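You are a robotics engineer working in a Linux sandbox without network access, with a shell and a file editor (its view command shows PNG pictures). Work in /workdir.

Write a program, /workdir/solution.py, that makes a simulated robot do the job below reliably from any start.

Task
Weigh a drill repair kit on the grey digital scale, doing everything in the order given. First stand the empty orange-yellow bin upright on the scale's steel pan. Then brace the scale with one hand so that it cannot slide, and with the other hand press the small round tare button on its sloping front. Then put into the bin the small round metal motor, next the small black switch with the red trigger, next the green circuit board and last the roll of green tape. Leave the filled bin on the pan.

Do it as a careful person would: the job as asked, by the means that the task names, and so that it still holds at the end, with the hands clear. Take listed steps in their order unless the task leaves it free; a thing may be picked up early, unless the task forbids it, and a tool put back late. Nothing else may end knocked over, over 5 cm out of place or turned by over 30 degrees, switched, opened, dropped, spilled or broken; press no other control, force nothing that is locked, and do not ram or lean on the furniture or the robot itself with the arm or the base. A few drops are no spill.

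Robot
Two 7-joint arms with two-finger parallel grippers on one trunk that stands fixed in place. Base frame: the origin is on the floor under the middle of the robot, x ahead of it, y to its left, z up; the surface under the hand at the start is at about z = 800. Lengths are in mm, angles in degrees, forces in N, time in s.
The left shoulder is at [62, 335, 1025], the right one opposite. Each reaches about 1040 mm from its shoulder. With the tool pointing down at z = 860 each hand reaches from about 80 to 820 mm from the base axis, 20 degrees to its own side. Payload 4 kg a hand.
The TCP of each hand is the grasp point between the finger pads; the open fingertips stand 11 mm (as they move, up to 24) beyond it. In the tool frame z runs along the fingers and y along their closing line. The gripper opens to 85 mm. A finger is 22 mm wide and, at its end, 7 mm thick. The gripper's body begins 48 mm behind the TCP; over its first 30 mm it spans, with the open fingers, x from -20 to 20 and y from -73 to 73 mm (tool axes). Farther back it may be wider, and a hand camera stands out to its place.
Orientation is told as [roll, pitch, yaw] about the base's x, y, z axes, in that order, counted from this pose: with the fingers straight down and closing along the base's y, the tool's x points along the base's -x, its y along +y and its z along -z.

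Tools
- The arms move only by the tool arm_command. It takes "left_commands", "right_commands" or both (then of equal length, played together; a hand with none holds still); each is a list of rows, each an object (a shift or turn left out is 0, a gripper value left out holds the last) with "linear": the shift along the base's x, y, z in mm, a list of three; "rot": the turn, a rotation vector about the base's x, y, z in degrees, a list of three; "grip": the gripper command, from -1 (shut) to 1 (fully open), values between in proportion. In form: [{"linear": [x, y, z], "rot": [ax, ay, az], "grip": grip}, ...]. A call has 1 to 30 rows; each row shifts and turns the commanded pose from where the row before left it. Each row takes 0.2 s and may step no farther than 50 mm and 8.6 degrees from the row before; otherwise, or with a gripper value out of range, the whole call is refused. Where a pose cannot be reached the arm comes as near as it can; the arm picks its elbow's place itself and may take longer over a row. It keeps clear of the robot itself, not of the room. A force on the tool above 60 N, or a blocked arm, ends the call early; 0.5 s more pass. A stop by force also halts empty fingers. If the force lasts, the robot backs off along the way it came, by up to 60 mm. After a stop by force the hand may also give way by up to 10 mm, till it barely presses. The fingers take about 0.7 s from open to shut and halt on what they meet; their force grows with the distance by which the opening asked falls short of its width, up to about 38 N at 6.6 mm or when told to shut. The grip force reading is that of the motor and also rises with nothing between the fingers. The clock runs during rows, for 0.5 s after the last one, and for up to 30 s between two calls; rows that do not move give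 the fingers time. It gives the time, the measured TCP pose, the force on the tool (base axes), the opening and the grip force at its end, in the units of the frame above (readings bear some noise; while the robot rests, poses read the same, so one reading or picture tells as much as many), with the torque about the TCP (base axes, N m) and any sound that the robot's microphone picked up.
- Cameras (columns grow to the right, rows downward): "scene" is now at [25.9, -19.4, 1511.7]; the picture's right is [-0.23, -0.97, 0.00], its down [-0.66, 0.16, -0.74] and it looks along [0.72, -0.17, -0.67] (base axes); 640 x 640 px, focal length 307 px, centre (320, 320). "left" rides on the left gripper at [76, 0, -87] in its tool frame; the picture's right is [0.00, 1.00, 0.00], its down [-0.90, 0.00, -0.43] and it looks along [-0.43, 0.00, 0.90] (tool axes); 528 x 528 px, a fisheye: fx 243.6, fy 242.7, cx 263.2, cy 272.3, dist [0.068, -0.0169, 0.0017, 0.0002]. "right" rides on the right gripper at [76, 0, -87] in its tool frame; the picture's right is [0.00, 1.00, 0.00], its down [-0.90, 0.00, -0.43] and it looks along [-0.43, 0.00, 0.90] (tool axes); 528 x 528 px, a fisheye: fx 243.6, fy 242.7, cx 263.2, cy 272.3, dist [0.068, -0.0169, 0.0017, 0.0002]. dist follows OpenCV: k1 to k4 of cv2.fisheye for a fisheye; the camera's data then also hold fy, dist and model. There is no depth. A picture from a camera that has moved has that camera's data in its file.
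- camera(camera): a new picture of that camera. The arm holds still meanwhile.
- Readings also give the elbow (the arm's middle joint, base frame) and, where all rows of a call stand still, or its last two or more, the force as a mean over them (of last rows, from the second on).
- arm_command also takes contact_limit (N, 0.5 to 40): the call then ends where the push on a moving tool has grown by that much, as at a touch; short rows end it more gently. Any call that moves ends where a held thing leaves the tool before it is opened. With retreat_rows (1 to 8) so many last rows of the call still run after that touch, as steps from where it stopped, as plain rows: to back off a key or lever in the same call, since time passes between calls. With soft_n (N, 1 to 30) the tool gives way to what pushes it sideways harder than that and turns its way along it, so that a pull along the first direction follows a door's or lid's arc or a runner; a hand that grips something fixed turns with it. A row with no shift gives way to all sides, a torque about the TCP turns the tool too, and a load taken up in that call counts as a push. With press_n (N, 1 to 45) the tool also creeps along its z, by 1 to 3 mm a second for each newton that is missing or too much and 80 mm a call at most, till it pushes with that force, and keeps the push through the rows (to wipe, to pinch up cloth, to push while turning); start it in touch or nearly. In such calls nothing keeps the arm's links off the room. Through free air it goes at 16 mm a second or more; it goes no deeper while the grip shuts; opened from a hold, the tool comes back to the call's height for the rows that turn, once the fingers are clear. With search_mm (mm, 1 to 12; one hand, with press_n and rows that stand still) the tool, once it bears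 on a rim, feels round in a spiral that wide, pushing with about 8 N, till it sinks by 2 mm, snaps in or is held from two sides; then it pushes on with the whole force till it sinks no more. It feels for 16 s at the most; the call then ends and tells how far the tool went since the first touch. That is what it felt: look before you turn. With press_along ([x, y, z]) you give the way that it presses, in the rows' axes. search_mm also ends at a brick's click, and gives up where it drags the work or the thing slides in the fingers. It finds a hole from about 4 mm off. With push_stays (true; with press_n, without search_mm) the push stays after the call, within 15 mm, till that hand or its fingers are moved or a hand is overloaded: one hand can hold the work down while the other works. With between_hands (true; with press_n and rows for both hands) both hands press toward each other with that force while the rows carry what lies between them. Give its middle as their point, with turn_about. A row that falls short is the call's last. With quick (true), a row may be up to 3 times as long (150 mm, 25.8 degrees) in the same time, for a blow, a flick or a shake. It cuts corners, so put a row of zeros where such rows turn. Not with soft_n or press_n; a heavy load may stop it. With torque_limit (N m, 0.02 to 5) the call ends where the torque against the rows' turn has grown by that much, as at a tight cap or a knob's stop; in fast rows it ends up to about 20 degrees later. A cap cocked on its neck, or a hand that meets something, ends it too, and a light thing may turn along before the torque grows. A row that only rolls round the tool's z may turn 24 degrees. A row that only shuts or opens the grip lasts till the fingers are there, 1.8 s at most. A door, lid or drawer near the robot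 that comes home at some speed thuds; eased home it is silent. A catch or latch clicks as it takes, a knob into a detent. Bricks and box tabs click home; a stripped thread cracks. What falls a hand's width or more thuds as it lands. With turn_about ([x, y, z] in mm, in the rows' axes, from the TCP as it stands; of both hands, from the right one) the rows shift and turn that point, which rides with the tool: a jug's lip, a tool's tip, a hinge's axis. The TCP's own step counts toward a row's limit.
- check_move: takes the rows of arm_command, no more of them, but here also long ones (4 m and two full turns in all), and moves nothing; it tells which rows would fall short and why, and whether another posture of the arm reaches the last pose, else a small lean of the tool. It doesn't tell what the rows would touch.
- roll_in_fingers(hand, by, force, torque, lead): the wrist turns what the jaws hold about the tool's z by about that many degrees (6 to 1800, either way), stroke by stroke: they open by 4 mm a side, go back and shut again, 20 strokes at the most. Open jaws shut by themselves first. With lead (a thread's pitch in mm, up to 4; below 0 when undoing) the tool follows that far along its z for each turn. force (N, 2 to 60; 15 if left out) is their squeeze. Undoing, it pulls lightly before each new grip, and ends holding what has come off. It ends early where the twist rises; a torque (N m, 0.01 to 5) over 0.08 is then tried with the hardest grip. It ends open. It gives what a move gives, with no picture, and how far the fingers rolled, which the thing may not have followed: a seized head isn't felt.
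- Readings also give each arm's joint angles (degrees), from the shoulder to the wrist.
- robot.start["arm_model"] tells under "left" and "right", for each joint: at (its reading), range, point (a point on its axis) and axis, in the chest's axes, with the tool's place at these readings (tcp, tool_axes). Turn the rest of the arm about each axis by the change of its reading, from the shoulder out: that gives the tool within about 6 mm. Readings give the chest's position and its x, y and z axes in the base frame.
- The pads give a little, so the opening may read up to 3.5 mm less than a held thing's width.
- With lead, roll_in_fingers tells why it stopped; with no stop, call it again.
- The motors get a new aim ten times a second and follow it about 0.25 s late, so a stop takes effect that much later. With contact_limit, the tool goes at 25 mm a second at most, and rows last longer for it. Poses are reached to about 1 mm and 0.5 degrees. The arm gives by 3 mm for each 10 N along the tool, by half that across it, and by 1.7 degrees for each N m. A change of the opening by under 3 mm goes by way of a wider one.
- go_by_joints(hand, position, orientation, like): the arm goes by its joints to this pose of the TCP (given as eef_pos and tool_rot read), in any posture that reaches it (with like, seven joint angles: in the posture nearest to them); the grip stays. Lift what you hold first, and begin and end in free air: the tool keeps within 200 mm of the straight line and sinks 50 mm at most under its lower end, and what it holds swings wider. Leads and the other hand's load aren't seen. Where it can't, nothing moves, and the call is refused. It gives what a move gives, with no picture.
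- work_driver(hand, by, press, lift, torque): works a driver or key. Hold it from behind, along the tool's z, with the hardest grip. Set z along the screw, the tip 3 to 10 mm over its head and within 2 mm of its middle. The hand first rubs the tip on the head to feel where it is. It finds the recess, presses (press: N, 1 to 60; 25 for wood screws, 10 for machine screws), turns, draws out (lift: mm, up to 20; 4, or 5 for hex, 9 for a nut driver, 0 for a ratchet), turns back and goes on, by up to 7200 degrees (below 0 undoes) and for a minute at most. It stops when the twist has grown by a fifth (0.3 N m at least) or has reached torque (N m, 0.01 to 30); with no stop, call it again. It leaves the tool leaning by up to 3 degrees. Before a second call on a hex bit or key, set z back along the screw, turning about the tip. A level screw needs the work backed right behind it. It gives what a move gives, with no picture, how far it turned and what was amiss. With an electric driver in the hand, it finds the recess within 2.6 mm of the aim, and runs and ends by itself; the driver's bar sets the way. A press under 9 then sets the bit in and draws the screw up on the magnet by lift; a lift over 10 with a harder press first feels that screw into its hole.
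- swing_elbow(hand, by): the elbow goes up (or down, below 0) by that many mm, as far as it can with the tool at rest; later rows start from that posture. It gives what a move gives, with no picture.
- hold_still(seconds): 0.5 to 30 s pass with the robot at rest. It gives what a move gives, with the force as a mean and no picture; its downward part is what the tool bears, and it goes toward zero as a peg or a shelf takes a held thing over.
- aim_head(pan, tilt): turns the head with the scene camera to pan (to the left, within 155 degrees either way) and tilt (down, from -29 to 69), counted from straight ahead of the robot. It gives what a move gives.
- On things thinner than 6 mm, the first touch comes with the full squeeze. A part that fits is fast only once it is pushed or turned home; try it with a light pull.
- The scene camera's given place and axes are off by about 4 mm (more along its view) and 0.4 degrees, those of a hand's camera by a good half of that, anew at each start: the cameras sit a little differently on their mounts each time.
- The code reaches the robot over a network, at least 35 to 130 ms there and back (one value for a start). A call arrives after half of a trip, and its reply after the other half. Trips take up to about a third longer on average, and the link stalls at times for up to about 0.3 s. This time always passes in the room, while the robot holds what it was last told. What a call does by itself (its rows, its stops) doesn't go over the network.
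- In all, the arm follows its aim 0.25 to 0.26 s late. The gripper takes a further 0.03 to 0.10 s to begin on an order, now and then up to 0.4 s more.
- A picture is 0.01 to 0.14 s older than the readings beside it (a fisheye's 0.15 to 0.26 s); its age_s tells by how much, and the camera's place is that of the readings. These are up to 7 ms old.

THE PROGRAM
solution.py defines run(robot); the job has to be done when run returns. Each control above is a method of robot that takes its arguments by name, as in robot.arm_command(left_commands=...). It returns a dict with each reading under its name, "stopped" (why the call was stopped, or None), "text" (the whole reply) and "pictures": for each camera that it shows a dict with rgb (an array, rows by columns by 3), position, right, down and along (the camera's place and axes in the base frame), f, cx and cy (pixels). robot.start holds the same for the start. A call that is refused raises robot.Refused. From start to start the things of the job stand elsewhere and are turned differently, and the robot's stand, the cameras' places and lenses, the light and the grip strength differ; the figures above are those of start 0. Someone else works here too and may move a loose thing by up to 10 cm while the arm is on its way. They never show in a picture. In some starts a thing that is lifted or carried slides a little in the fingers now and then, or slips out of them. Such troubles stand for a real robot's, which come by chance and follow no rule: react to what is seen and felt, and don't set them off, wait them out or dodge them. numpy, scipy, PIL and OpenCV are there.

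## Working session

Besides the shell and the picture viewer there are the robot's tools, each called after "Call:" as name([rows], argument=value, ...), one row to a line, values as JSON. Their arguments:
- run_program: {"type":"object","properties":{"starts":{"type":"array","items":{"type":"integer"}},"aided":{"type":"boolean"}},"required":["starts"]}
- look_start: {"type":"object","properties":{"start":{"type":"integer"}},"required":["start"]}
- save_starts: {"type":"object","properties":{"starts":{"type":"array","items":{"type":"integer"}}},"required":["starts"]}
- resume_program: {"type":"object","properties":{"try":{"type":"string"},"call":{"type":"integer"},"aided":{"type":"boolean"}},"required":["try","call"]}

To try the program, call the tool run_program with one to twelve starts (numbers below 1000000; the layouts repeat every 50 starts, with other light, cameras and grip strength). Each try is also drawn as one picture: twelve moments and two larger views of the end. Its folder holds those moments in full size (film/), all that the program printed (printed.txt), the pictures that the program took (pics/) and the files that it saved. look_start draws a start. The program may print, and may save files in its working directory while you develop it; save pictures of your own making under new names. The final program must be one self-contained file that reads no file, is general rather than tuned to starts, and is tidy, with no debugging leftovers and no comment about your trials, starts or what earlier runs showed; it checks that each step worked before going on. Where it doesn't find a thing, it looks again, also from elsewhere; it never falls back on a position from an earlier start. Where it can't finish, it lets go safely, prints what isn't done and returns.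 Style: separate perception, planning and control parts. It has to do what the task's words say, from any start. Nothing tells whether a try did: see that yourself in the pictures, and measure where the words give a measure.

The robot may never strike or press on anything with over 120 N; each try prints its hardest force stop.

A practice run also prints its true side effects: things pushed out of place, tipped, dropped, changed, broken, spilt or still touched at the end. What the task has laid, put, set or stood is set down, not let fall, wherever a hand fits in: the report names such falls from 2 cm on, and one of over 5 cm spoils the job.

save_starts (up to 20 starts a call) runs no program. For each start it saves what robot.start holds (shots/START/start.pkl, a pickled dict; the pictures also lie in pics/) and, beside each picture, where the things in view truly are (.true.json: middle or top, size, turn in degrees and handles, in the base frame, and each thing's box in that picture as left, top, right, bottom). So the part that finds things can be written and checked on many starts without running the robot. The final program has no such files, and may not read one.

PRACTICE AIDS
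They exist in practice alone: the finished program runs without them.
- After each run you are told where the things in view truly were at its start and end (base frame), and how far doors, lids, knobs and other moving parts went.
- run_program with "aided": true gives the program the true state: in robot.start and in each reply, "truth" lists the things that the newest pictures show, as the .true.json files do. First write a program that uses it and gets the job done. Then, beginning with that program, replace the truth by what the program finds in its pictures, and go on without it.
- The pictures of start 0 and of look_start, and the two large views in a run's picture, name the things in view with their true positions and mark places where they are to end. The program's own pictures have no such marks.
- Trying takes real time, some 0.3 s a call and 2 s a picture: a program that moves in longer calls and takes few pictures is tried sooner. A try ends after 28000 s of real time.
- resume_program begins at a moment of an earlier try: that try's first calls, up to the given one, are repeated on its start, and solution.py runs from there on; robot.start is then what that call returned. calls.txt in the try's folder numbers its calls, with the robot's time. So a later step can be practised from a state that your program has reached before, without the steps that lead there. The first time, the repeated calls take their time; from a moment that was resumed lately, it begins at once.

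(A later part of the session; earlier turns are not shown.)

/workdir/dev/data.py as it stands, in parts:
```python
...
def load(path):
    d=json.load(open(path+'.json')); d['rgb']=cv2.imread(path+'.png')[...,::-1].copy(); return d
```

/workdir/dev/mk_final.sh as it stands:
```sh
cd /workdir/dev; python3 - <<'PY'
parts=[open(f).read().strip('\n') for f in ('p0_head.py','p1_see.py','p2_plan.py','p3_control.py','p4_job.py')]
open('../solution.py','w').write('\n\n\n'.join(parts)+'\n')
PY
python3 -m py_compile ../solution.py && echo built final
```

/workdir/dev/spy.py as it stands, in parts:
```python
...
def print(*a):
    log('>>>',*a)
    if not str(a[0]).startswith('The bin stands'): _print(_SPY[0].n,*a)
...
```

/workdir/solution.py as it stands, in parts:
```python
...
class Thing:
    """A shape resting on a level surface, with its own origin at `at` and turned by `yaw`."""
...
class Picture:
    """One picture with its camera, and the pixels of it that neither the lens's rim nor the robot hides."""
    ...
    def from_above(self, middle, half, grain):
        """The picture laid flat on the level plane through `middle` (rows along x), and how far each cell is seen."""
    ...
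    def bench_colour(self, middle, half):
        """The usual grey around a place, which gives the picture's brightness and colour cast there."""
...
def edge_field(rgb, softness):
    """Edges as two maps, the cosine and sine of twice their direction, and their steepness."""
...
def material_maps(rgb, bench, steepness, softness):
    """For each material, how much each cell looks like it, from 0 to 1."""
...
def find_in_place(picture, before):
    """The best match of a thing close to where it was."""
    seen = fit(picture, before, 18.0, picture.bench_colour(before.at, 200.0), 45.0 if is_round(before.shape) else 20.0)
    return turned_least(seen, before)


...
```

Call:
resume_program(try="026_start327", call=134, aided=true)

```text
start 327: the program ran to its end; ended at 296 s after 4 calls; force stops 0; side effects: bat tape is still touched; picture: runs/029_start327/film.png
truly, at the start (base frame, mm): parts bin middle [821.0, -305.0, 825.0], turned 121.0 degrees; counting scale pan top [900.0, 75.0, 905.0], turned -90.0 degrees; counting scale middle [880.0, 75.0, 1010.0], turned -90.0 degrees; counting scale tare button middle [736.0, 15.0, 864.0], slid to -0.0 (shut 0.0, open 2.0); drill motor middle [644.0, 329.0, 828.0], turned -25.0 degrees; trigger switch middle [659.0, 160.0, 809.0], turned -168.0 degrees; controller board middle [575.0, -70.0, 809.0], turned 14.0 degrees; insulating tape middle [617.0, 46.0, 809.0], turned 96.0 degrees; switch trigger middle [627.0, 150.0, 809.0], slid to -0.0 (shut 0.0, open 7.0); motor pinion middle [644.0, 329.0, 872.0], slid to 0.0 (shut 0.0, open 6.0)
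truly, at the end (base frame, mm): parts bin middle [882.0, 102.0, 930.0], turned 85.0 degrees; counting scale pan top [900.0, 75.0, 905.0], turned -90.0 degrees; counting scale middle [880.0, 75.0, 1010.0], turned -90.0 degrees; counting scale tare button middle [736.0, 15.0, 864.0], slid to -0.0 (shut 0.0, open 2.0); drill motor middle [934.0, 162.0, 936.0], turned -93.0 degrees; trigger switch middle [927.0, 90.0, 917.0], turned 176.0 degrees; controller board middle [543.0, -47.0, 809.0], turned 37.0 degrees; insulating tape middle [915.0, 130.0, 975.0], turned -176.0 degrees; motor pinion middle [934.0, 162.0, 980.0], slid to 0.0 (shut 0.0, open 6.0); switch trigger middle [894.0, 90.0, 917.0], slid to -0.0 (shut 0.0, open 7.0)
truly, parts that move: counting scale tare button slides from 0 (shut) to 2 (open) mm: -0 at the start, -0 to -0 on the way, -0 at the end; switch trigger slides from 0 (shut) to 7 (open) mm: -0 at the start, -0 to -0 on the way, -0 at the end; motor pinion slides from 0 (shut) to 6 (open) mm: 0 at the start, 0 to 0 on the way, 0 at the end; crib counter first drawer slides from 0 (shut) to 320 (open) mm: 0 at the start, 0 to 0 on the way, 0 at the end
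clock: 296.1
left_eef_pos: [903.4, 130.2, 995.0]
left_tool_rot: [-0.7, 41.4, -179.2]
left_ft_force: [0.0, -0.2, 0.9]
left_torque: [0.01, -0.02, -0.03]
left_opening: 62.0
left_grip_force: 33.6
left_joint angles: [25.7, 59.1, 29.4, 36.2, -15.4, 47.9, -13.6]
left_elbow: [391.5, 177.9, 1239.4]
right_eef_pos: [329.1, -370.0, 1198.6]
right_tool_rot: [-0.1, 14.9, -165.2]
right_ft_force: [-0.1, -0.1, -0.2]
right_torque: [0.01, 0.02, 0.02]
right_opening: 0.0
right_grip_force: 26.8
right_joint angles: [-14.5, -14.6, 2.2, 92.6, -7.2, 89.3, 30.8]
right_elbow: [-43.0, -310.3, 1435.7]
left joints allow a turn about the tool's z of: [200.0, -170.0]
chest position: [-0.0, -0.1, 1024.9]
chest axes: [[1.0, 0.0, 0.0], [0.0, 1.0, 0.0], [0.0, 0.0, 1.0]]
head pan, tilt: [3.1, 45.0]
stopped in row 3 (left hand): the force on the tool changed by as much as was asked; the commanded pose now lies on the row's line, as far along as the tool got
{'name': 'parts bin', 'centre': [882.0, 102.0, 930.0], 'size': [200.0, 140.0, 50.0], 'yaw': 85.0, 'tilt': 0, 'foot_top_z': [905.0, 955.0]}
{'name': 'counting scale pan', 'top': [900.0, 75.0, 905.0], 'size': [296.0, 220.0], 'yaw': -90.0}
{'name': 'counting scale', 'centre': [880.0, 75.0, 1010.0], 'size': [320.0, 360.0, 420.0], 'yaw': -90.0, 'tilt': 0, 'foot_top_z': [800.0, 1220.0]}
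{'name': 'counting scale tare button', 'centre': [736.0, 15.0, 864.0], 'handles': [[736.0, 15.0, 866.0]], 'moves': 'slides', 'axis': [0.51, 0.0, -0.86], 'now': -0.0, 'shut_open': [0.0, 2.0]}
{'name': 'drill motor', 'centre': [934.0, 162.0, 936.0], 'size': [38.0, 38.0, 57.0], 'yaw': -93.0, 'tilt': 0, 'foot_top_z': [908.0, 965.0]}
{'name': 'trigger switch', 'centre': [927.0, 90.0, 917.0], 'size': [34.0, 42.0, 18.0], 'yaw': 176.0, 'tilt': 0, 'foot_top_z': [908.0, 926.0]}
{'name': 'controller board', 'centre': [543.0, -47.0, 809.0], 'size': [70.0, 46.0, 18.0], 'yaw': 37.0, 'tilt': 0, 'foot_top_z': [800.0, 818.0]}
{'name': 'insulating tape', 'centre': [915.0, 130.0, 975.0], 'size': [62.0, 62.0, 19.0], 'yaw': -176.0, 'tilt': 1, 'foot_top_z': [964.0, 985.0]}
{'name': 'motor pinion', 'centre': [934.0, 162.0, 980.0], 'moves': 'slides', 'axis': [0.0, 0.0, -1.0], 'now': 0.0, 'shut_open': [0.0, 6.0]}
{'name': 'switch trigger', 'centre': [894.0, 90.0, 917.0], 'handles': [[887.0, 90.0, 917.0]], 'moves': 'slides', 'axis': [1.0, -0.07, 0.0], 'now': -0.0, 'shut_open': [0.0, 7.0]}
```

```bash
cd /workdir; bash dev/mk_final.sh; cmp solution.py dev/final_v3.py && echo same; ls runs | tail -3
```

```text
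built final
same
027_start331
028_start327
029_start327
```

Call:
run_program(starts=[339,340,341,342,343,344,345,346,347,348,349,324], aided=false)

```text
start 339: the program ran to its end; ended at 249 s after 104 calls; force stops 0; side effects: none; picture: runs/030_start339/film.png
truly, at the start (base frame, mm): parts bin middle [506.0, -274.0, 825.0], turned 7.0 degrees; counting scale pan top [750.0, 217.0, 905.0], turned -90.0 degrees; counting scale middle [730.0, 217.0, 1010.0], turned -90.0 degrees; counting scale tare button middle [586.0, 157.0, 864.0], slid to -0.0 (shut 0.0, open 2.0); drill motor middle [473.0, 189.0, 828.0], turned 93.0 degrees; trigger switch middle [335.0, 349.0, 809.0], turned 151.0 degrees; controller board middle [300.0, -179.0, 809.0], turned -82.0 degrees; insulating tape middle [407.0, -6.0, 809.0], turned -123.0 degrees; motor pinion middle [473.0, 189.0, 872.0], slid to 0.0 (shut 0.0, open 6.0); switch trigger middle [305.0, 362.0, 809.0], slid to -0.0 (shut 0.0, open 7.0); crib counter first drawer middle [438.0, 0.0, 696.0], slid to 0.0 (shut 0.0, open 320.0)
truly, at the end (base frame, mm): parts bin middle [739.0, 216.0, 930.0], turned 85.0 degrees; counting scale pan top [750.0, 217.0, 905.0], turned -90.0 degrees; counting scale middle [730.0, 217.0, 1010.0], turned -90.0 degrees; counting scale tare button middle [586.0, 157.0, 864.0], slid to -0.0 (shut 0.0, open 2.0); drill motor middle [769.0, 158.0, 936.0], turned 153.0 degrees; trigger switch middle [760.0, 220.0, 917.0], turned -73.0 degrees; controller board middle [720.0, 272.0, 917.0], turned -6.0 degrees; insulating tape middle [708.0, 179.0, 917.0], turned -22.0 degrees
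truly, parts that move: counting scale tare button slides from 0 (shut) to 2 (open) mm: -0 at the start, -0 to 2 on the way, -0 at the end; motor pinion slides from 0 (shut) to 6 (open) mm: 0 at the start, 0 to 0 on the way, 0 at the end; switch trigger slides from 0 (shut) to 7 (open) mm: -0 at the start, -0 to -0 on the way, -0 at the end; crib counter first drawer slides from 0 (shut) to 320 (open) mm: 0 at the start, 0 to 0 on the way, 0 at the end; second left small parts cabinet drawer slides from 0 (shut) to 125 (open) mm: 0 at the start, 0 to 0 on the way, 0 at the end; third left small parts cabinet drawer slides from 0 (shut) to 125 (open) mm: 0 at the start, 0 to 0 on the way, 0 at the end; top left small parts cabinet drawer slides from 0 (shut) to 125 (open) mm: 0 at the start, 0 to 0 on the way, 0 at the end; bottom left small parts cabinet drawer slides from 0 (shut) to 125 (open) mm: 0 at the start, 0 to 0 on the way, 0 at the end
The bin stands on the tared scale with the motor, the switch, the board and the tape in it.

start 340: the program ran to its end; ended at 297 s after 124 calls; force stops 0; side effects: none; picture: runs/030_start340/film.png
truly, at the start (base frame, mm): parts bin middle [609.0, -326.0, 825.0], turned 165.0 degrees; counting scale pan top [732.0, 162.0, 905.0], turned -95.0 degrees; counting scale middle [712.0, 164.0, 1010.0], turned -95.0 degrees; counting scale tare button middle [564.0, 117.0, 864.0], slid to -0.0 (shut 0.0, open 2.0); drill motor middle [453.0, 266.0, 828.0], turned 71.0 degrees; trigger switch middle [457.0, 419.0, 809.0], turned -71.0 degrees; controller board middle [254.0, 186.0, 809.0], turned 128.0 degrees; insulating tape middle [367.0, -140.0, 809.0], turned -80.0 degrees; motor pinion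 middle [453.0, 266.0, 872.0], slid to 0.0 (shut 0.0, open 6.0); clipboard middle [430.0, -637.0, 809.0], turned -10.0 degrees; switch trigger middle [471.0, 389.0, 809.0], slid to -0.0 (shut 0.0, open 7.0)
truly, at the end (base frame, mm): parts bin middle [722.0, 167.0, 930.0], turned -100.0 degrees; counting scale pan top [732.0, 162.0, 905.0], turned -95.0 degrees; counting scale middle [712.0, 164.0, 1010.0], turned -95.0 degrees; counting scale tare button middle [564.0, 117.0, 864.0], slid to -0.0 (shut 0.0, open 2.0); drill motor middle [747.0, 105.0, 936.0], turned 92.0 degrees; trigger switch middle [698.0, 229.0, 917.0], turned 13.0 degrees; controller board middle [254.0, 186.0, 809.0], turned 128.0 degrees; insulating tape middle [367.0, -140.0, 809.0], turned -80.0 degrees
truly, parts that move: counting scale tare button slides from 0 (shut) to 2 (open) mm: -0 at the start, -0 to 2 on the way, -0 at the end; motor pinion slides from 0 (shut) to 6 (open) mm: 0 at the start, 0 to 0 on the way, -0 at the end; switch trigger slides from 0 (shut) to 7 (open) mm: -0 at the start, -0 to -0 on the way, -0 at the end; third left small parts cabinet drawer slides from 0 (shut) to 125 (open) mm: 0 at the start, 0 to 0 on the way, 0 at the end; second left small parts cabinet drawer slides from 0 (shut) to 125 (open) mm: 0 at the start, 0 to 0 on the way, 0 at the end; bottom left small parts cabinet drawer slides from 0 (shut) to 125 (open) mm: 0 at the start, 0 to 0 on the way, 0 at the end; top left small parts cabinet drawer slides from 0 (shut) to 125 (open) mm: 0 at the start, 0 to 0 on the way, 0 at the end; third second small parts cabinet drawer slides from 0 (shut) to 125 (open) mm: 0 at the start, 0 to 0 on the way, 0 at the end
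Trying again because the bin has slipped out of the fingers.
Trying again because the switch is not where it was seen.
Trying again because the board is no longer where it was.
Trying again because the board is no longer where it was.
Trying again because the board is no longer where it was.
Trying again because the board is no longer where it was.
Trying again because the board is no longer where it was.
Trying again because the board is no longer where it was.
Trying again because the board is no longer where it was.
Stopped because the board is no longer where it was. Not done: put the board into the bin; put the tape into the bin; leave the filled bin wholly on the pan.

start 341: the program ran to its end; ended at 335 s after 129 calls; force stops 0; side effects: none; picture: runs/030_start341/film.png
truly, at the start (base frame, mm): parts bin middle [973.0, -26.0, 825.0], turned -60.0 degrees; counting scale pan top [795.0, 236.0, 905.0], turned -45.0 degrees; counting scale middle [781.0, 222.0, 1010.0], turned -45.0 degrees; counting scale tare button middle [722.0, 78.0, 864.0], slid to -0.0 (shut 0.0, open 2.0); drill motor middle [445.0, 20.0, 828.0], turned -41.0 degrees; trigger switch middle [513.0, 46.0, 809.0], turned -63.0 degrees; controller board middle [707.0, -128.0, 809.0], turned -1.0 degrees; insulating tape middle [639.0, 37.0, 809.0], turned -57.0 degrees; motor pinion middle [445.0, 20.0, 872.0], slid to 0.0 (shut 0.0, open 6.0); switch trigger middle [530.0, 18.0, 809.0], slid to -0.0 (shut 0.0, open 7.0)
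truly, at the end (base frame, mm): parts bin middle [766.0, 242.0, 930.0], turned -45.0 degrees; counting scale pan top [795.0, 236.0, 905.0], turned -45.0 degrees; counting scale middle [781.0, 222.0, 1010.0], turned -45.0 degrees; counting scale tare button middle [722.0, 78.0, 864.0], slid to -0.0 (shut 0.0, open 2.0); drill motor middle [795.0, 184.0, 936.0], turned 33.0 degrees; trigger switch middle [744.0, 304.0, 917.0], turned -23.0 degrees; controller board middle [812.0, 233.0, 917.0], turned -23.0 degrees; insulating tape middle [729.0, 246.0, 917.0], turned -11.0 degrees
truly, parts that move: counting scale tare button slides from 0 (shut) to 2 (open) mm: -0 at the start, -0 to 2 on the way, -0 at the end; motor pinion slides from 0 (shut) to 6 (open) mm: 0 at the start, 0 to 0 on the way, 0 at the end; switch trigger slides from 0 (shut) to 7 (open) mm: -0 at the start, -0 to -0 on the way, -0 at the end; crib counter first drawer slides from 0 (shut) to 320 (open) mm: 0 at the start, 0 to 0 on the way, 0 at the end; third left small parts cabinet drawer slides from 0 (shut) to 125 (open) mm: 0 at the start, 0 to 0 on the way, 0 at the end; second left small parts cabinet drawer slides from 0 (shut) to 125 (open) mm: 0 at the start, 0 to 0 on the way, 0 at the end; bottom left small parts cabinet drawer slides from 0 (shut) to 125 (open) mm: 0 at the start, 0 to 0 on the way, 0 at the end; third second small parts cabinet drawer slides from 0 (shut) to 125 (open) mm: 0 at the start, 0 to 0 on the way, 0 at the end
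Trying again because the bin is out of this hold's reach.
Trying again because the motor has slipped out of the fingers.
The bin stands on the tared scale with the motor, the switch, the board and the tape in it.

start 342: the program ran to its end; ended at 267 s after 107 calls; force stops 0; side effects: none; picture: runs/030_start342/film.png
truly, at the start (base frame, mm): parts bin middle [489.0, -295.0, 825.0], turned -63.0 degrees; counting scale pan top [738.0, 94.0, 905.0], turned -87.0 degrees; counting scale middle [718.0, 93.0, 1010.0], turned -87.0 degrees; counting scale tare button middle [578.0, 25.0, 864.0], slid to -0.0 (shut 0.0, open 2.0); drill motor middle [443.0, 152.0, 828.0], turned -19.0 degrees; trigger switch middle [471.0, 285.0, 809.0], turned -98.0 degrees; controller board middle [370.0, -80.0, 809.0], turned -167.0 degrees; insulating tape middle [437.0, 44.0, 809.0], turned 1.0 degrees; motor pinion middle [443.0, 152.0, 872.0], slid to 0.0 (shut 0.0, open 6.0); switch trigger middle [469.0, 252.0, 809.0], slid to -0.0 (shut 0.0, open 7.0); crib counter first drawer middle [388.0, -150.0, 696.0], slid to 0.0 (shut 0.0, open 320.0)
truly, at the end (base frame, mm): parts bin middle [724.0, 96.0, 930.0], turned -92.0 degrees; counting scale pan top [738.0, 94.0, 905.0], turned -87.0 degrees; counting scale middle [718.0, 93.0, 1010.0], turned -87.0 degrees; counting scale tare button middle [578.0, 25.0, 864.0], slid to -0.0 (shut 0.0, open 2.0); drill motor middle [762.0, 47.0, 936.0], turned 51.0 degrees; trigger switch middle [717.0, 99.0, 917.0], turned 156.0 degrees; controller board middle [700.0, 44.0, 917.0], turned -2.0 degrees; insulating tape middle [745.0, 150.0, 917.0], turned 134.0 degrees
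truly, parts that move: counting scale tare button slides from 0 (shut) to 2 (open) mm: -0 at the start, -0 to 2 on the way, -0 at the end; motor pinion slides from 0 (shut) to 6 (open) mm: 0 at the start, 0 to 0 on the way, 0 at the end; switch trigger slides from 0 (shut) to 7 (open) mm: -0 at the start, -0 to -0 on the way, -0 at the end; crib counter first drawer slides from 0 (shut) to 320 (open) mm: 0 at the start, 0 to 0 on the way, 0 at the end; third left small parts cabinet drawer slides from 0 (shut) to 125 (open) mm: 0 at the start, 0 to 0 on the way, 0 at the end; second left small parts cabinet drawer slides from 0 (shut) to 125 (open) mm: 0 at the start, 0 to 0 on the way, 0 at the end; bottom left small parts cabinet drawer slides from 0 (shut) to 125 (open) mm: 0 at the start, 0 to 0 on the way, 0 at the end; top left small parts cabinet drawer slides from 0 (shut) to 125 (open) mm: 0 at the start, 0 to 0 on the way, 0 at the end
The bin stands on the tared scale with the motor, the switch, the board and the tape in it.

start 343: the program ran to its end; ended at 278 s after 112 calls; force stops 0; side effects: none; picture: runs/030_start343/film.png
truly, at the start (base frame, mm): parts bin middle [557.0, -330.0, 825.0], turned -45.0 degrees; counting scale pan top [867.0, 77.0, 905.0], turned -96.0 degrees; counting scale middle [847.0, 79.0, 1010.0], turned -96.0 degrees; counting scale tare button middle [698.0, 33.0, 864.0], slid to -0.0 (shut 0.0, open 2.0); drill motor middle [600.0, 347.0, 828.0], turned 110.0 degrees; trigger switch middle [371.0, 136.0, 809.0], turned 166.0 degrees; controller board middle [371.0, -224.0, 809.0], turned -29.0 degrees; insulating tape middle [514.0, -83.0, 809.0], turned -151.0 degrees; switch trigger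 middle [338.0, 141.0, 809.0], slid to -0.0 (shut 0.0, open 7.0); motor pinion middle [600.0, 347.0, 872.0], slid to 0.0 (shut 0.0, open 6.0)
truly, at the end (base frame, mm): parts bin middle [846.0, 80.0, 930.0], turned 84.0 degrees; counting scale pan top [867.0, 77.0, 905.0], turned -96.0 degrees; counting scale middle [847.0, 79.0, 1010.0], turned -96.0 degrees; counting scale tare button middle [698.0, 33.0, 864.0], slid to -0.0 (shut 0.0, open 2.0); drill motor middle [889.0, 127.0, 936.0], turned 28.0 degrees; trigger switch middle [868.0, 82.0, 917.0], turned -3.0 degrees; controller board middle [834.0, 28.0, 917.0], turned -6.0 degrees; insulating tape middle [820.0, 128.0, 917.0], turned -76.0 degrees
truly, parts that move: counting scale tare button slides from 0 (shut) to 2 (open) mm: -0 at the start, -0 to 2 on the way, -0 at the end; switch trigger slides from 0 (shut) to 7 (open) mm: -0 at the start, -0 to -0 on the way, -0 at the end; motor pinion slides from 0 (shut) to 6 (open) mm: 0 at the start, 0 to 0 on the way, 0 at the end; crib counter first drawer slides from 0 (shut) to 320 (open) mm: 0 at the start, 0 to 0 on the way, 0 at the end; third left small parts cabinet drawer slides from 0 (shut) to 125 (open) mm: 0 at the start, 0 to 0 on the way, 0 at the end; second left small parts cabinet drawer slides from 0 (shut) to 125 (open) mm: 0 at the start, 0 to 0 on the way, 0 at the end; bottom left small parts cabinet drawer slides from 0 (shut) to 125 (open) mm: 0 at the start, 0 to 0 on the way, 0 at the end; top left small parts cabinet drawer slides from 0 (shut) to 125 (open) mm: 0 at the start, 0 to 0 on the way, 0 at the end
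The bin stands on the tared scale with the motor, the switch, the board and the tape in it.

start 344: the program ran to its end; ended at 283 s after 116 calls; force stops 0; side effects: none; picture: runs/030_start344/film.png
truly, at the start (base frame, mm): parts bin middle [595.0, -180.0, 825.0], turned 167.0 degrees; counting scale pan top [700.0, 125.0, 905.0], turned -90.0 degrees; counting scale middle [680.0, 125.0, 1010.0], turned -90.0 degrees; counting scale tare button middle [536.0, 65.0, 864.0], slid to -0.0 (shut 0.0, open 2.0); drill motor middle [322.0, 247.0, 828.0], turned -179.0 degrees; trigger switch middle [444.0, 163.0, 809.0], turned -127.0 degrees; controller board middle [369.0, -143.0, 809.0], turned -164.0 degrees; insulating tape middle [412.0, 4.0, 809.0], turned -30.0 degrees; motor pinion middle [322.0, 247.0, 872.0], slid to 0.0 (shut 0.0, open 6.0); switch trigger middle [427.0, 135.0, 809.0], slid to -0.0 (shut 0.0, open 7.0)
truly, at the end (base frame, mm): parts bin middle [693.0, 127.0, 930.0], turned -95.0 degrees; counting scale pan top [700.0, 125.0, 905.0], turned -90.0 degrees; counting scale middle [680.0, 125.0, 1010.0], turned -90.0 degrees; counting scale tare button middle [536.0, 65.0, 864.0], slid to -0.0 (shut 0.0, open 2.0); drill motor middle [731.0, 114.0, 936.0], turned -85.0 degrees; trigger switch middle [723.0, 187.0, 917.0], turned -73.0 degrees; controller board middle [677.0, 77.0, 917.0], turned -6.0 degrees; insulating tape middle [669.0, 158.0, 917.0], turned 70.0 degrees
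truly, parts that move: counting scale tare button slides from 0 (shut) to 2 (open) mm: -0 at the start, -0 to 2 on the way, -0 at the end; motor pinion slides from 0 (shut) to 6 (open) mm: 0 at the start, 0 to 0 on the way, 0 at the end; switch trigger slides from 0 (shut) to 7 (open) mm: -0 at the start, -0 to -0 on the way, -0 at the end; crib counter first drawer slides from 0 (shut) to 320 (open) mm: 0 at the start, 0 to 0 on the way, 0 at the end
Trying again because the board has slipped out of the fingers.
The bin stands on the tared scale with the motor, the switch, the board and the tape in it.

start 345: the program ran to its end; ended at 278 s after 112 calls; force stops 0; side effects: none; picture: runs/030_start345/film.png
truly, at the start (base frame, mm): parts bin middle [536.0, -212.0, 825.0], turned 21.0 degrees; counting scale pan top [760.0, 334.0, 905.0], turned -84.0 degrees; counting scale middle [740.0, 332.0, 1010.0], turned -84.0 degrees; counting scale tare button middle [603.0, 258.0, 864.0], slid to -0.0 (shut 0.0, open 2.0); drill motor middle [294.0, 398.0, 829.0], turned -114.0 degrees; trigger switch middle [457.0, 251.0, 809.0], turned -48.0 degrees; controller board middle [438.0, 152.0, 809.0], turned -102.0 degrees; insulating tape middle [452.0, 337.0, 809.0], turned -113.0 degrees; motor pinion middle [294.0, 398.0, 873.0], slid to 0.0 (shut 0.0, open 6.0); switch trigger middle [481.0, 228.0, 809.0], slid to -0.0 (shut 0.0, open 7.0); crib counter first drawer middle [438.0, 0.0, 696.0], slid to 0.0 (shut 0.0, open 320.0)
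truly, at the end (base frame, mm): parts bin middle [750.0, 336.0, 930.0], turned 90.0 degrees; counting scale pan top [760.0, 334.0, 905.0], turned -84.0 degrees; counting scale middle [740.0, 332.0, 1010.0], turned -84.0 degrees; counting scale tare button middle [603.0, 258.0, 864.0], slid to -0.0 (shut 0.0, open 2.0); drill motor middle [787.0, 382.0, 936.0], turned -177.0 degrees; trigger switch middle [722.0, 327.0, 917.0], turned 22.0 degrees; controller board middle [728.0, 391.0, 917.0], turned 0.0 degrees; insulating tape middle [763.0, 282.0, 917.0], turned 121.0 degrees
truly, parts that move: counting scale tare button slides from 0 (shut) to 2 (open) mm: -0 at the start, -0 to 2 on the way, -0 at the end; motor pinion slides from 0 (shut) to 6 (open) mm: 0 at the start, 0 to 0 on the way, 0 at the end; switch trigger slides from 0 (shut) to 7 (open) mm: -0 at the start, -0 to -0 on the way, -0 at the end; crib counter first drawer slides from 0 (shut) to 320 (open) mm: 0 at the start, 0 to 0 on the way, 0 at the end; third left small parts cabinet drawer slides from 0 (shut) to 125 (open) mm: 0 at the start, 0 to 0 on the way, 0 at the end; second left small parts cabinet drawer slides from 0 (shut) to 125 (open) mm: 0 at the start, 0 to 0 on the way, 0 at the end; bottom left small parts cabinet drawer slides from 0 (shut) to 125 (open) mm: 0 at the start, 0 to 0 on the way, 0 at the end; top left small parts cabinet drawer slides from 0 (shut) to 125 (open) mm: 0 at the start, 0 to 0 on the way, 0 at the end
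Trying again because the motor is not where it was seen.
The bin stands on the tared scale with the motor, the switch, the board and the tape in it.

start 346: the program ran to its end; ended at 304 s after 123 calls; force stops 0; side effects: none; picture: runs/030_start346/film.png
truly, at the start (base frame, mm): parts bin middle [964.0, -85.0, 825.0], turned -52.0 degrees; counting scale pan top [711.0, 279.0, 905.0], turned -45.0 degrees; counting scale middle [697.0, 265.0, 1010.0], turned -45.0 degrees; counting scale tare button middle [638.0, 121.0, 864.0], slid to -0.0 (shut 0.0, open 2.0); drill motor middle [346.0, 101.0, 828.0], turned 26.0 degrees; trigger switch middle [417.0, 139.0, 809.0], turned 35.0 degrees; controller board middle [656.0, -115.0, 809.0], turned 87.0 degrees; insulating tape middle [562.0, 11.0, 809.0], turned 168.0 degrees; motor pinion middle [346.0, 101.0, 872.0], slid to 0.0 (shut 0.0, open 6.0); switch trigger middle [442.0, 160.0, 809.0], slid to -0.0 (shut 0.0, open 7.0); crib counter first drawer middle [663.0, -114.0, 696.0], slid to 0.0 (shut 0.0, open 320.0)
truly, at the end (base frame, mm): parts bin middle [702.0, 286.0, 930.0], turned -30.0 degrees; counting scale pan top [711.0, 279.0, 905.0], turned -45.0 degrees; counting scale middle [697.0, 265.0, 1010.0], turned -45.0 degrees; counting scale tare button middle [638.0, 121.0, 864.0], slid to -0.0 (shut 0.0, open 2.0); drill motor middle [690.0, 254.0, 936.0], turned -179.0 degrees; trigger switch middle [714.0, 327.0, 917.0], turned -121.0 degrees; controller board middle [641.0, 299.0, 917.0], turned 82.0 degrees; insulating tape middle [750.0, 260.0, 917.0], turned 157.0 degrees; motor pinion middle [690.0, 254.0, 980.0], slid to 0.0 (shut 0.0, open 6.0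)
truly, parts that move: counting scale tare button slides from 0 (shut) to 2 (open) mm: -0 at the start, -0 to 2 on the way, -0 at the end; motor pinion slides from 0 (shut) to 6 (open) mm: 0 at the start, 0 to 0 on the way, 0 at the end; switch trigger slides from 0 (shut) to 7 (open) mm: -0 at the start, -0 to -0 on the way, -0 at the end; crib counter first drawer slides from 0 (shut) to 320 (open) mm: 0 at the start, 0 to 0 on the way, 0 at the end; third left small parts cabinet drawer slides from 0 (shut) to 125 (open) mm: 0 at the start, 0 to 0 on the way, 0 at the end; second left small parts cabinet drawer slides from 0 (shut) to 125 (open) mm: 0 at the start, 0 to 0 on the way, 0 at the end; bottom left small parts cabinet drawer slides from 0 (shut) to 125 (open) mm: 0 at the start, 0 to 0 on the way, 0 at the end; top left small parts cabinet drawer slides from 0 (shut) to 125 (open) mm: 0 at the start, 0 to 0 on the way, 0 at the end
Trying again because the bin has slipped out of the fingers.
Trying again because the switch is not where it was seen.
The bin stands on the tared scale with the motor, the switch, the board and the tape in it.

start 347: the program ran to its end; ended at 277 s after 117 calls; force stops 0; side effects: none; picture: runs/030_start347/film.png
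truly, at the start (base frame, mm): parts bin middle [545.0, -397.0, 825.0], turned -101.0 degrees; counting scale pan top [630.0, 176.0, 905.0], turned -104.0 degrees; counting scale middle [611.0, 181.0, 1010.0], turned -104.0 degrees; counting scale tare button middle [457.0, 157.0, 864.0], slid to -0.0 (shut 0.0, open 2.0); drill motor middle [336.0, 193.0, 828.0], turned 58.0 degrees; trigger switch middle [285.0, 115.0, 809.0], turned 5.0 degrees; controller board middle [464.0, -144.0, 809.0], turned 76.0 degrees; insulating tape middle [327.0, -11.0, 809.0], turned -7.0 degrees; motor pinion middle [336.0, 193.0, 872.0], slid to 0.0 (shut 0.0, open 6.0); switch trigger middle [318.0, 121.0, 809.0], slid to -0.0 (shut 0.0, open 7.0)
truly, at the end (base frame, mm): parts bin middle [622.0, 174.0, 930.0], turned -100.0 degrees; counting scale pan top [630.0, 176.0, 905.0], turned -104.0 degrees; counting scale middle [611.0, 181.0, 1010.0], turned -104.0 degrees; counting scale tare button middle [457.0, 157.0, 864.0], slid to -0.0 (shut 0.0, open 2.0); drill motor middle [655.0, 166.0, 936.0], turned 13.0 degrees; trigger switch middle [658.0, 238.0, 917.0], turned -77.0 degrees; controller board middle [597.0, 125.0, 917.0], turned -166.0 degrees; insulating tape middle [598.0, 210.0, 917.0], turned 84.0 degrees; motor pinion middle [655.0, 166.0, 980.0], slid to 0.0 (shut 0.0, open 6.0)
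truly, parts that move: counting scale tare button slides from 0 (shut) to 2 (open) mm: -0 at the start, -0 to 2 on the way, -0 at the end; motor pinion slides from 0 (shut) to 6 (open) mm: 0 at the start, 0 to 0 on the way, 0 at the end; switch trigger slides from 0 (shut) to 7 (open) mm: -0 at the start, -0 to -0 on the way, -0 at the end; crib counter first drawer slides from 0 (shut) to 320 (open) mm: 0 at the start, 0 to 0 on the way, 0 at the end; third second small parts cabinet drawer slides from 0 (shut) to 125 (open) mm: 0 at the start, 0 to 0 on the way, 0 at the end; second second small parts cabinet drawer slides from 0 (shut) to 125 (open) mm: 0 at the start, 0 to 0 on the way, 0 at the end; third third small parts cabinet drawer slides from 0 (shut) to 125 (open) mm: 0 at the start, 0 to 0 on the way, 0 at the end; second third small parts cabinet drawer slides from 0 (shut) to 125 (open) mm: 0 at the start, 0 to 0 on the way, 0 at the end
Trying again because the tape is not where it was seen.
The bin stands on the tared scale with the motor, the switch, the board and the tape in it.

start 348: the program ran to its end; ended at 281 s after 120 calls; force stops 0; side effects: none; picture: runs/030_start348/film.png
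truly, at the start (base frame, mm): parts bin middle [553.0, -242.0, 825.0], turned 99.0 degrees; counting scale pan top [758.0, 166.0, 905.0], turned -104.0 degrees; counting scale middle [739.0, 171.0, 1010.0], turned -104.0 degrees; counting scale tare button middle [585.0, 148.0, 864.0], slid to -0.0 (shut 0.0, open 2.0); drill motor middle [561.0, 437.0, 828.0], turned 62.0 degrees; trigger switch middle [427.0, 400.0, 809.0], turned -128.0 degrees; controller board middle [377.0, -295.0, 809.0], turned 17.0 degrees; insulating tape middle [458.0, 116.0, 809.0], turned 56.0 degrees; switch trigger middle [409.0, 372.0, 809.0], slid to -0.0 (shut 0.0, open 7.0)
truly, at the end (base frame, mm): parts bin middle [751.0, 167.0, 930.0], turned 81.0 degrees; counting scale pan top [758.0, 166.0, 905.0], turned -104.0 degrees; counting scale middle [739.0, 171.0, 1010.0], turned -104.0 degrees; counting scale tare button middle [585.0, 148.0, 864.0], slid to -0.0 (shut 0.0, open 2.0); drill motor middle [781.0, 110.0, 936.0], turned -4.0 degrees; trigger switch middle [746.0, 172.0, 917.0], turned 149.0 degrees; controller board middle [721.0, 115.0, 917.0], turned -9.0 degrees; insulating tape middle [786.0, 216.0, 917.0], turned -178.0 degrees
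truly, parts that move: counting scale tare button slides from 0 (shut) to 2 (open) mm: -0 at the start, -0 to 2 on the way, -0 at the end; switch trigger slides from 0 (shut) to 7 (open) mm: -0 at the start, -0 to -0 on the way, -0 at the end; motor pinion slides from 0 (shut) to 6 (open) mm: 0 at the start, 0 to 0 on the way, 0 at the end; crib counter first drawer slides from 0 (shut) to 320 (open) mm: 0 at the start, 0 to 0 on the way, 0 at the end; second left small parts cabinet drawer slides from 0 (shut) to 125 (open) mm: 0 at the start, 0 to 0 on the way, 0 at the end; third left small parts cabinet drawer slides from 0 (shut) to 125 (open) mm: 0 at the start, 0 to 0 on the way, 0 at the end; top left small parts cabinet drawer slides from 0 (shut) to 125 (open) mm: 0 at the start, 0 to 0 on the way, 0 at the end
The bin stands on the tared scale with the motor, the switch, the board and the tape in it.

start 349: the program ran to its end; ended at 274 s after 115 calls; force stops 0; side effects: none; picture: runs/030_start349/film.png
truly, at the start (base frame, mm): parts bin middle [431.0, -257.0, 825.0], turned -88.0 degrees; counting scale pan top [656.0, 150.0, 905.0], turned -90.0 degrees; counting scale middle [636.0, 150.0, 1010.0], turned -90.0 degrees; counting scale tare button middle [492.0, 90.0, 864.0], slid to -0.0 (shut 0.0, open 2.0); drill motor middle [278.0, 395.0, 828.0], turned 27.0 degrees; trigger switch middle [371.0, 290.0, 809.0], turned -153.0 degrees; controller board middle [411.0, -75.0, 809.0], turned -47.0 degrees; insulating tape middle [311.0, 84.0, 809.0], turned 160.0 degrees; switch trigger middle [343.0, 272.0, 809.0], slid to -0.0 (shut 0.0, open 7.0); motor pinion middle [278.0, 395.0, 872.0], slid to 0.0 (shut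 0.0, open 6.0); crib counter first drawer middle [388.0, 0.0, 696.0], slid to 0.0 (shut 0.0, open 320.0)
truly, at the end (base frame, mm): parts bin middle [655.0, 145.0, 930.0], turned 75.0 degrees; counting scale pan top [656.0, 150.0, 905.0], turned -90.0 degrees; counting scale middle [636.0, 150.0, 1010.0], turned -90.0 degrees; counting scale tare button middle [492.0, 90.0, 864.0], slid to -0.0 (shut 0.0, open 2.0); drill motor middle [695.0, 144.0, 936.0], turned -110.0 degrees; trigger switch middle [637.0, 74.0, 917.0], turned 75.0 degrees; controller board middle [631.0, 145.0, 917.0], turned -15.0 degrees; insulating tape middle [666.0, 196.0, 917.0], turned 79.0 degrees
truly, parts that move: counting scale tare button slides from 0 (shut) to 2 (open) mm: -0 at the start, -0 to 2 on the way, -0 at the end; switch trigger slides from 0 (shut) to 7 (open) mm: -0 at the start, -0 to -0 on the way, -0 at the end; motor pinion slides from 0 (shut) to 6 (open) mm: 0 at the start, 0 to 0 on the way, 0 at the end; crib counter first drawer slides from 0 (shut) to 320 (open) mm: 0 at the start, 0 to 0 on the way, 0 at the end; third left small parts cabinet drawer slides from 0 (shut) to 125 (open) mm: 0 at the start, 0 to 0 on the way, 0 at the end; second left small parts cabinet drawer slides from 0 (shut) to 125 (open) mm: 0 at the start, 0 to 0 on the way, 0 at the end; bottom left small parts cabinet drawer slides from 0 (shut) to 125 (open) mm: 0 at the start, 0 to 0 on the way, 0 at the end; top left small parts cabinet drawer slides from 0 (shut) to 125 (open) mm: 0 at the start, 0 to 0 on the way, 0 at the end
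Trying again because the switch is not where it was seen.
The bin stands on the tared scale with the motor, the switch, the board and the tape in it.

start 324: the program ran to its end; ended at 244 s after 105 calls; force stops 0; side effects: none; picture: runs/030_start324/film.png
truly, at the start (base frame, mm): parts bin middle [975.0, -137.0, 825.0], turned 45.0 degrees; counting scale pan top [839.0, 152.0, 905.0], turned -45.0 degrees; counting scale middle [824.0, 138.0, 1010.0], turned -45.0 degrees; counting scale tare button middle [765.0, -6.0, 864.0], slid to -0.0 (shut 0.0, open 2.0); drill motor middle [577.0, 181.0, 828.0], turned -171.0 degrees; trigger switch middle [418.0, -26.0, 809.0], turned 111.0 degrees; controller board middle [716.0, -179.0, 809.0], turned 3.0 degrees; insulating tape middle [587.0, -195.0, 809.0], turned -100.0 degrees; switch trigger middle [403.0, 4.0, 809.0], slid to -0.0 (shut 0.0, open 7.0); motor pinion middle [577.0, 181.0, 872.0], slid to 0.0 (shut 0.0, open 6.0)
truly, at the end (base frame, mm): parts bin middle [823.0, 169.0, 930.0], turned 44.0 degrees; counting scale pan top [839.0, 152.0, 905.0], turned -45.0 degrees; counting scale middle [824.0, 138.0, 1010.0], turned -45.0 degrees; counting scale tare button middle [765.0, -6.0, 864.0], slid to -0.0 (shut 0.0, open 2.0); drill motor middle [836.0, 234.0, 936.0], turned -135.0 degrees; trigger switch middle [814.0, 103.0, 917.0], turned 134.0 degrees; controller board middle [861.0, 176.0, 917.0], turned 22.0 degrees; insulating tape middle [773.0, 168.0, 917.0], turned -40.0 degrees
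truly, parts that move: counting scale tare button slides from 0 (shut) to 2 (open) mm: -0 at the start, -0 to 2 on the way, -0 at the end; switch trigger slides from 0 (shut) to 7 (open) mm: -0 at the start, -0 to -0 on the way, -0 at the end; motor pinion slides from 0 (shut) to 6 (open) mm: 0 at the start, 0 to 0 on the way, 0 at the end; crib counter first drawer slides from 0 (shut) to 320 (open) mm: 0 at the start, 0 to 0 on the way, 0 at the end; second left small parts cabinet drawer slides from 0 (shut) to 125 (open) mm: 0 at the start, 0 to 0 on the way, 0 at the end; third left small parts cabinet drawer slides from 0 (shut) to 125 (open) mm: 0 at the start, 0 to 0 on the way, 0 at the end; top left small parts cabinet drawer slides from 0 (shut) to 125 (open) mm: 0 at the start, 0 to 0 on the way, 0 at the end; bottom left small parts cabinet drawer slides from 0 (shut) to 125 (open) mm: 0 at the start, 0 to 0 on the way, 0 at the end
The bin stands on the tared scale with the motor, the switch, the board and the tape in it.
```

```bash
cd /workdir; ls runs/030_start340/pics | grep png | tr '\n' ' '; sed -n 85,130p runs/030_start340/calls.txt | tr '\n' ';'; python - <<'E'
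from PIL import Image, ImageDraw
import glob,os
d='runs/030_start340/pics/'
names=sorted(os.path.basename(f)[:-4] for f in glob.glob(d+'*.png'))[-20:-8]
W=4
im=Image.new('RGB',(W*440,3*440))
for i,n in enumerate(names):
    a=Image.open(d+n+'.png').convert('RGB').resize((440,440))
    ImageDraw.Draw(a).text((4,4),n,fill=(255,255,0))
    im.paste(a,((i%W)*440,(i//W)*440))
im.save('dev/m0.png')
E
```

```text
000_left.png 000_right.png 000_scene.png 006_scene.png 009_left.png 010_scene.png 014_left.png 016_left.png 025_left.png 026_scene.png 028_left.png 031_left.png 038_scene.png 044_left.png 047_scene.png 048_scene.png 054_right.png 059_right.png 071_scene.png 075_left.png 077_left.png 084_left.png 090_left.png 094_left.png 096_left.png 098_left.png 102_left.png 104_left.png 110_left.png 115_left.png 119_left.png 121_left.png 123_left.png 126_left.png 128_left.png 130_left.png 133_left.png 135_left.png 137_left.png 139_left.png 142_left.png 144_left.png 146_left.png 148_left.png 151_left.png 85 204.7 s arm_command;86 204.7 s camera;87 211.1 s arm_command;88 212.2 s arm_command;89 213.8 s arm_command;90 215.3 s arm_command;91 215.3 s camera;92 222.5 s arm_command;93 225.7 s arm_command;94 225.9 s camera;95 228.2 s arm_command;96 228.3 s camera;97 233.9 s arm_command;98 234.0 s camera;99 236.3 s arm_command;100 236.4 s camera;101 244.1 s arm_command;102 244.2 s camera;103 246.7 s arm_command;104 246.8 s camera;105 252.8 s arm_command;106 252.9 s camera;107 255.4 s arm_command;108 255.6 s camera;109 262.9 s arm_command;110 263.0 s camera;111 265.4 s arm_command;112 265.5 s camera;113 272.5 s arm_command;114 272.6 s camera;115 275.1 s arm_command;116 275.2 s camera;117 282.6 s arm_command;118 282.7 s camera;119 285.1 s arm_command;120 285.2 s camera;121 292.1 s arm_command;122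 292.2 s camera;123 294.6 s arm_command;124 297.1 s arm_command;
```

View /workdir/dev/m0.png

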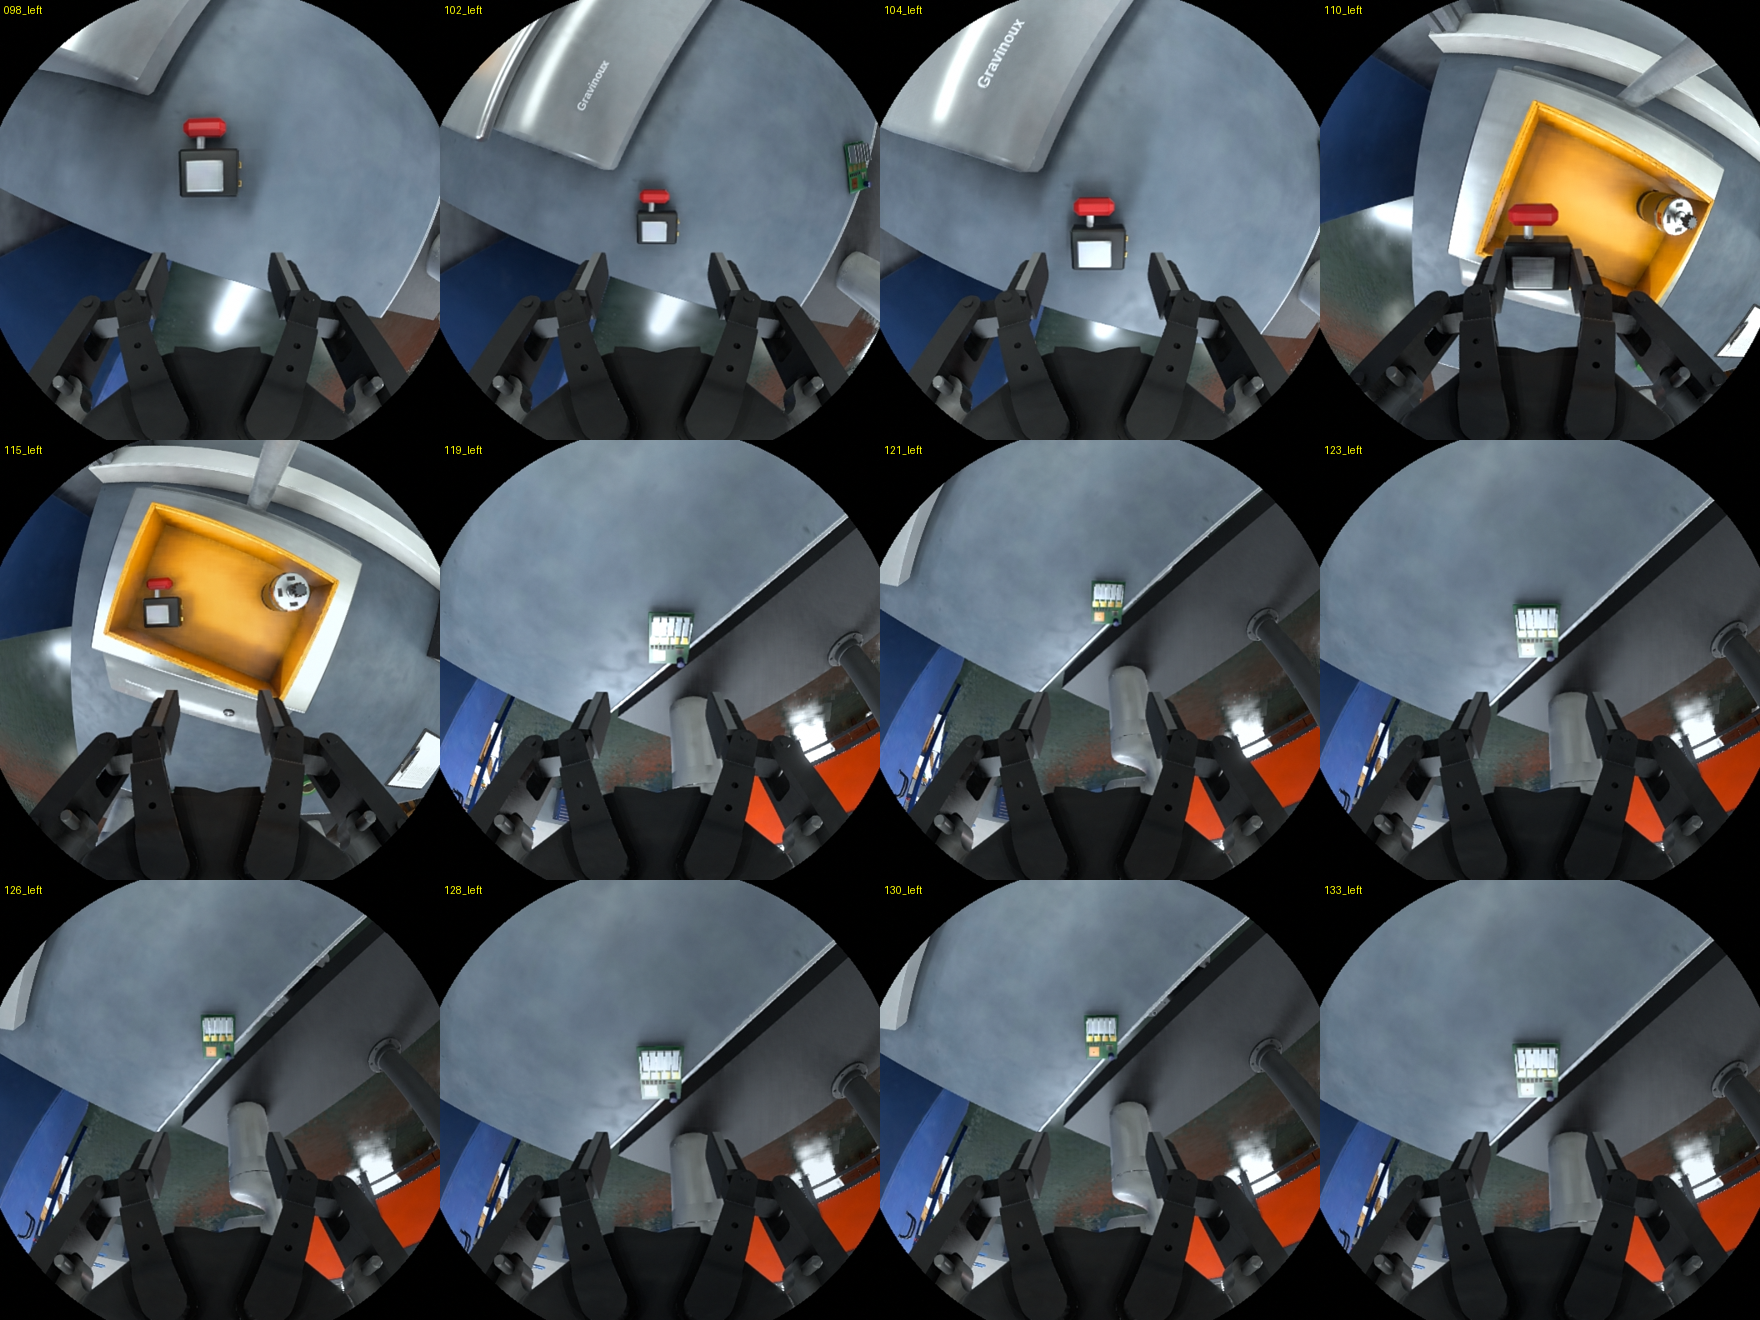

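```bash
cd /workdir; cat > dev/ev_glare.py <<'E'
import sys; sys.path.insert(0,'/workdir'); sys.path.insert(0,'/workdir/dev')
import numpy as np, cv2, json, data
import solution as S
d='runs/030_start340/pics/'
true=S.Thing(S.BOARD,[254,186,800],128)
out=[]
for n in ['119_left','121_left','123_left','128_left','133_left','137_left']:
    p=S.Picture(data.load(d+n),np.zeros((1,4))+[0,0,-5000,1])
    seen=S.find_in_place(p,true)
    print(n,np.round(seen.at-true.at,1),round(seen.yaw-128,1),round(seen.score,3))
    rgb,s=p.from_above(true.at+6*S.UP,55,0.8)
    bench=p.bench_colour(true.at,200.)
    e,st=S.edge_field(rgb,0.8); m=S.material_maps(rgb,bench,st,0.8)
    row=[rgb[...,::-1].astype(np.uint8)]+[cv2.cvtColor((255*m[k]).astype(np.uint8),cv2.COLOR_GRAY2BGR) for k in ('green','gold','fins','bench')]
    out.append(np.hstack(row))
cv2.imwrite('dev/m0.png',cv2.resize(np.vstack(out[:3]),None,fx=2,fy=2,interpolation=cv2.INTER_NEAREST))
E
python dev/ev_glare.py; cat dev/edit.py | head -20; sed -n 1,60p dev/ev_again.py
```

```text
119_left [1.7 1.7 0. ] 5.0 0.332
121_left [0.  1.7 0. ] 0.0 0.503
123_left [0.  0.9 0. ] -1.3 0.348
128_left [0.  0.9 0. ] -1.3 0.339
133_left [0.8 0.8 0. ] -1.3 0.335
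137_left [1.6 0.  0. ] 1.3 0.365
def edit(f,pairs):
    s=open('/workdir/dev/'+f).read()
    for a,b in pairs:
        assert s.count(a)==1,(f,a,s.count(a))
        s=s.replace(a,b)
    open('/workdir/dev/'+f,'w').write(s)
def between(f,a,b):
    s=open('/workdir/dev/'+f).read(); i=s.index(a); return s[i:s.index(b,i)] if b else s[i:]
import sys; args=sys.argv[1:]
exec(open('/workdir/dev/ev_fit.py').read().split("if __name__")[0])
import pickle
rng=np.random.default_rng(1); out=[]
def do(kind,m,n,t,false=False):
    p=pic(m); g=Thing(t.shape,t.at+[*rng.uniform(-9,9,2),0],t.yaw+rng.uniform(-10,10))
    b=p.bench_colour(t.at,200.); t0=time.time()
    f=fit(p,g,18,b,20); e,a=err(f,t); dt=time.time()-t0
    fs=[]
    if false:
        for w in (0,120,240):
            g=Thing(t.shape,t.at+(75 if n!='bin' else 40)*level(w+t.yaw),t.yaw); fs.append(fit(p,g,18,b,20).score)
    out.append(dict(kind=kind,name=n,run=m['dir'],n=m['n'],e=np.hypot(*e),a=0 if n=='motor' else a,s=f.score,terms=f.terms,fs=fs,dt=dt))
for d in args:
    M=data.items(d); prev=None; k=0
    for i,m in enumerate(M):
        r=m['reading']; c=m['camera']; tag=m['tag']; k=k+1 if tag==prev else 0; prev=tag
        if c=='scene':
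            if tag=='tare/check_scale' or i==len(M)-1:
                t=true(m,'bin')
                if t: do('scene-pan' if i<len(M)-1 else 'scene-full',m,'bin',t,True)
            if i==len(M)-1:
                for n in PARTS:
                    t=true(m,n)
                    if t: do('scene-inbin',m,n,t)
            continue
        tcp=np.array(r[c+'_eef_pos'])
        if tag.endswith('/pick'):
            cand=[(np.linalg.norm(true(m,n).at[:2]-tcp[:2]),n) for n in (['bin'] if tag.startswith('stand') else PARTS) if true(m,n)]
            if cand and min(cand)[0]<(130 if tag.startswith('stand') else 30): n=min(cand)[1]; do(f'pick{min(k,2)}',m,n,true(m,n),k==0)
        if tag.endswith('carry_and_set') and tag.startswith('put') and true(m,'bin') and np.linalg.norm(true(m,'bin').at[:2]-tcp[:2])<130:
            held=r[c+'_grip_force']>8
            do('over-held' if held else 'over-free',m,'bin',true(m,'bin'),True)
            if not held:
                for n in PARTS:
                    t=true(m,n)
                    if t and t.at[2]>890: do('inbin' if np.linalg.norm(t.at[:2]-tcp[:2])<35 else 'inbin-old',m,n,t)
        if tag=='stand_bin_on_pan/carry_and_set' and r[c+'_grip_force']<5 and true(m,'bin'): do('placed',m,'bin',true(m,'bin'),True)
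pickle.dump(out,open(f'/workdir/dev/again_{args[0][-2:]}.pkl','wb'))
```

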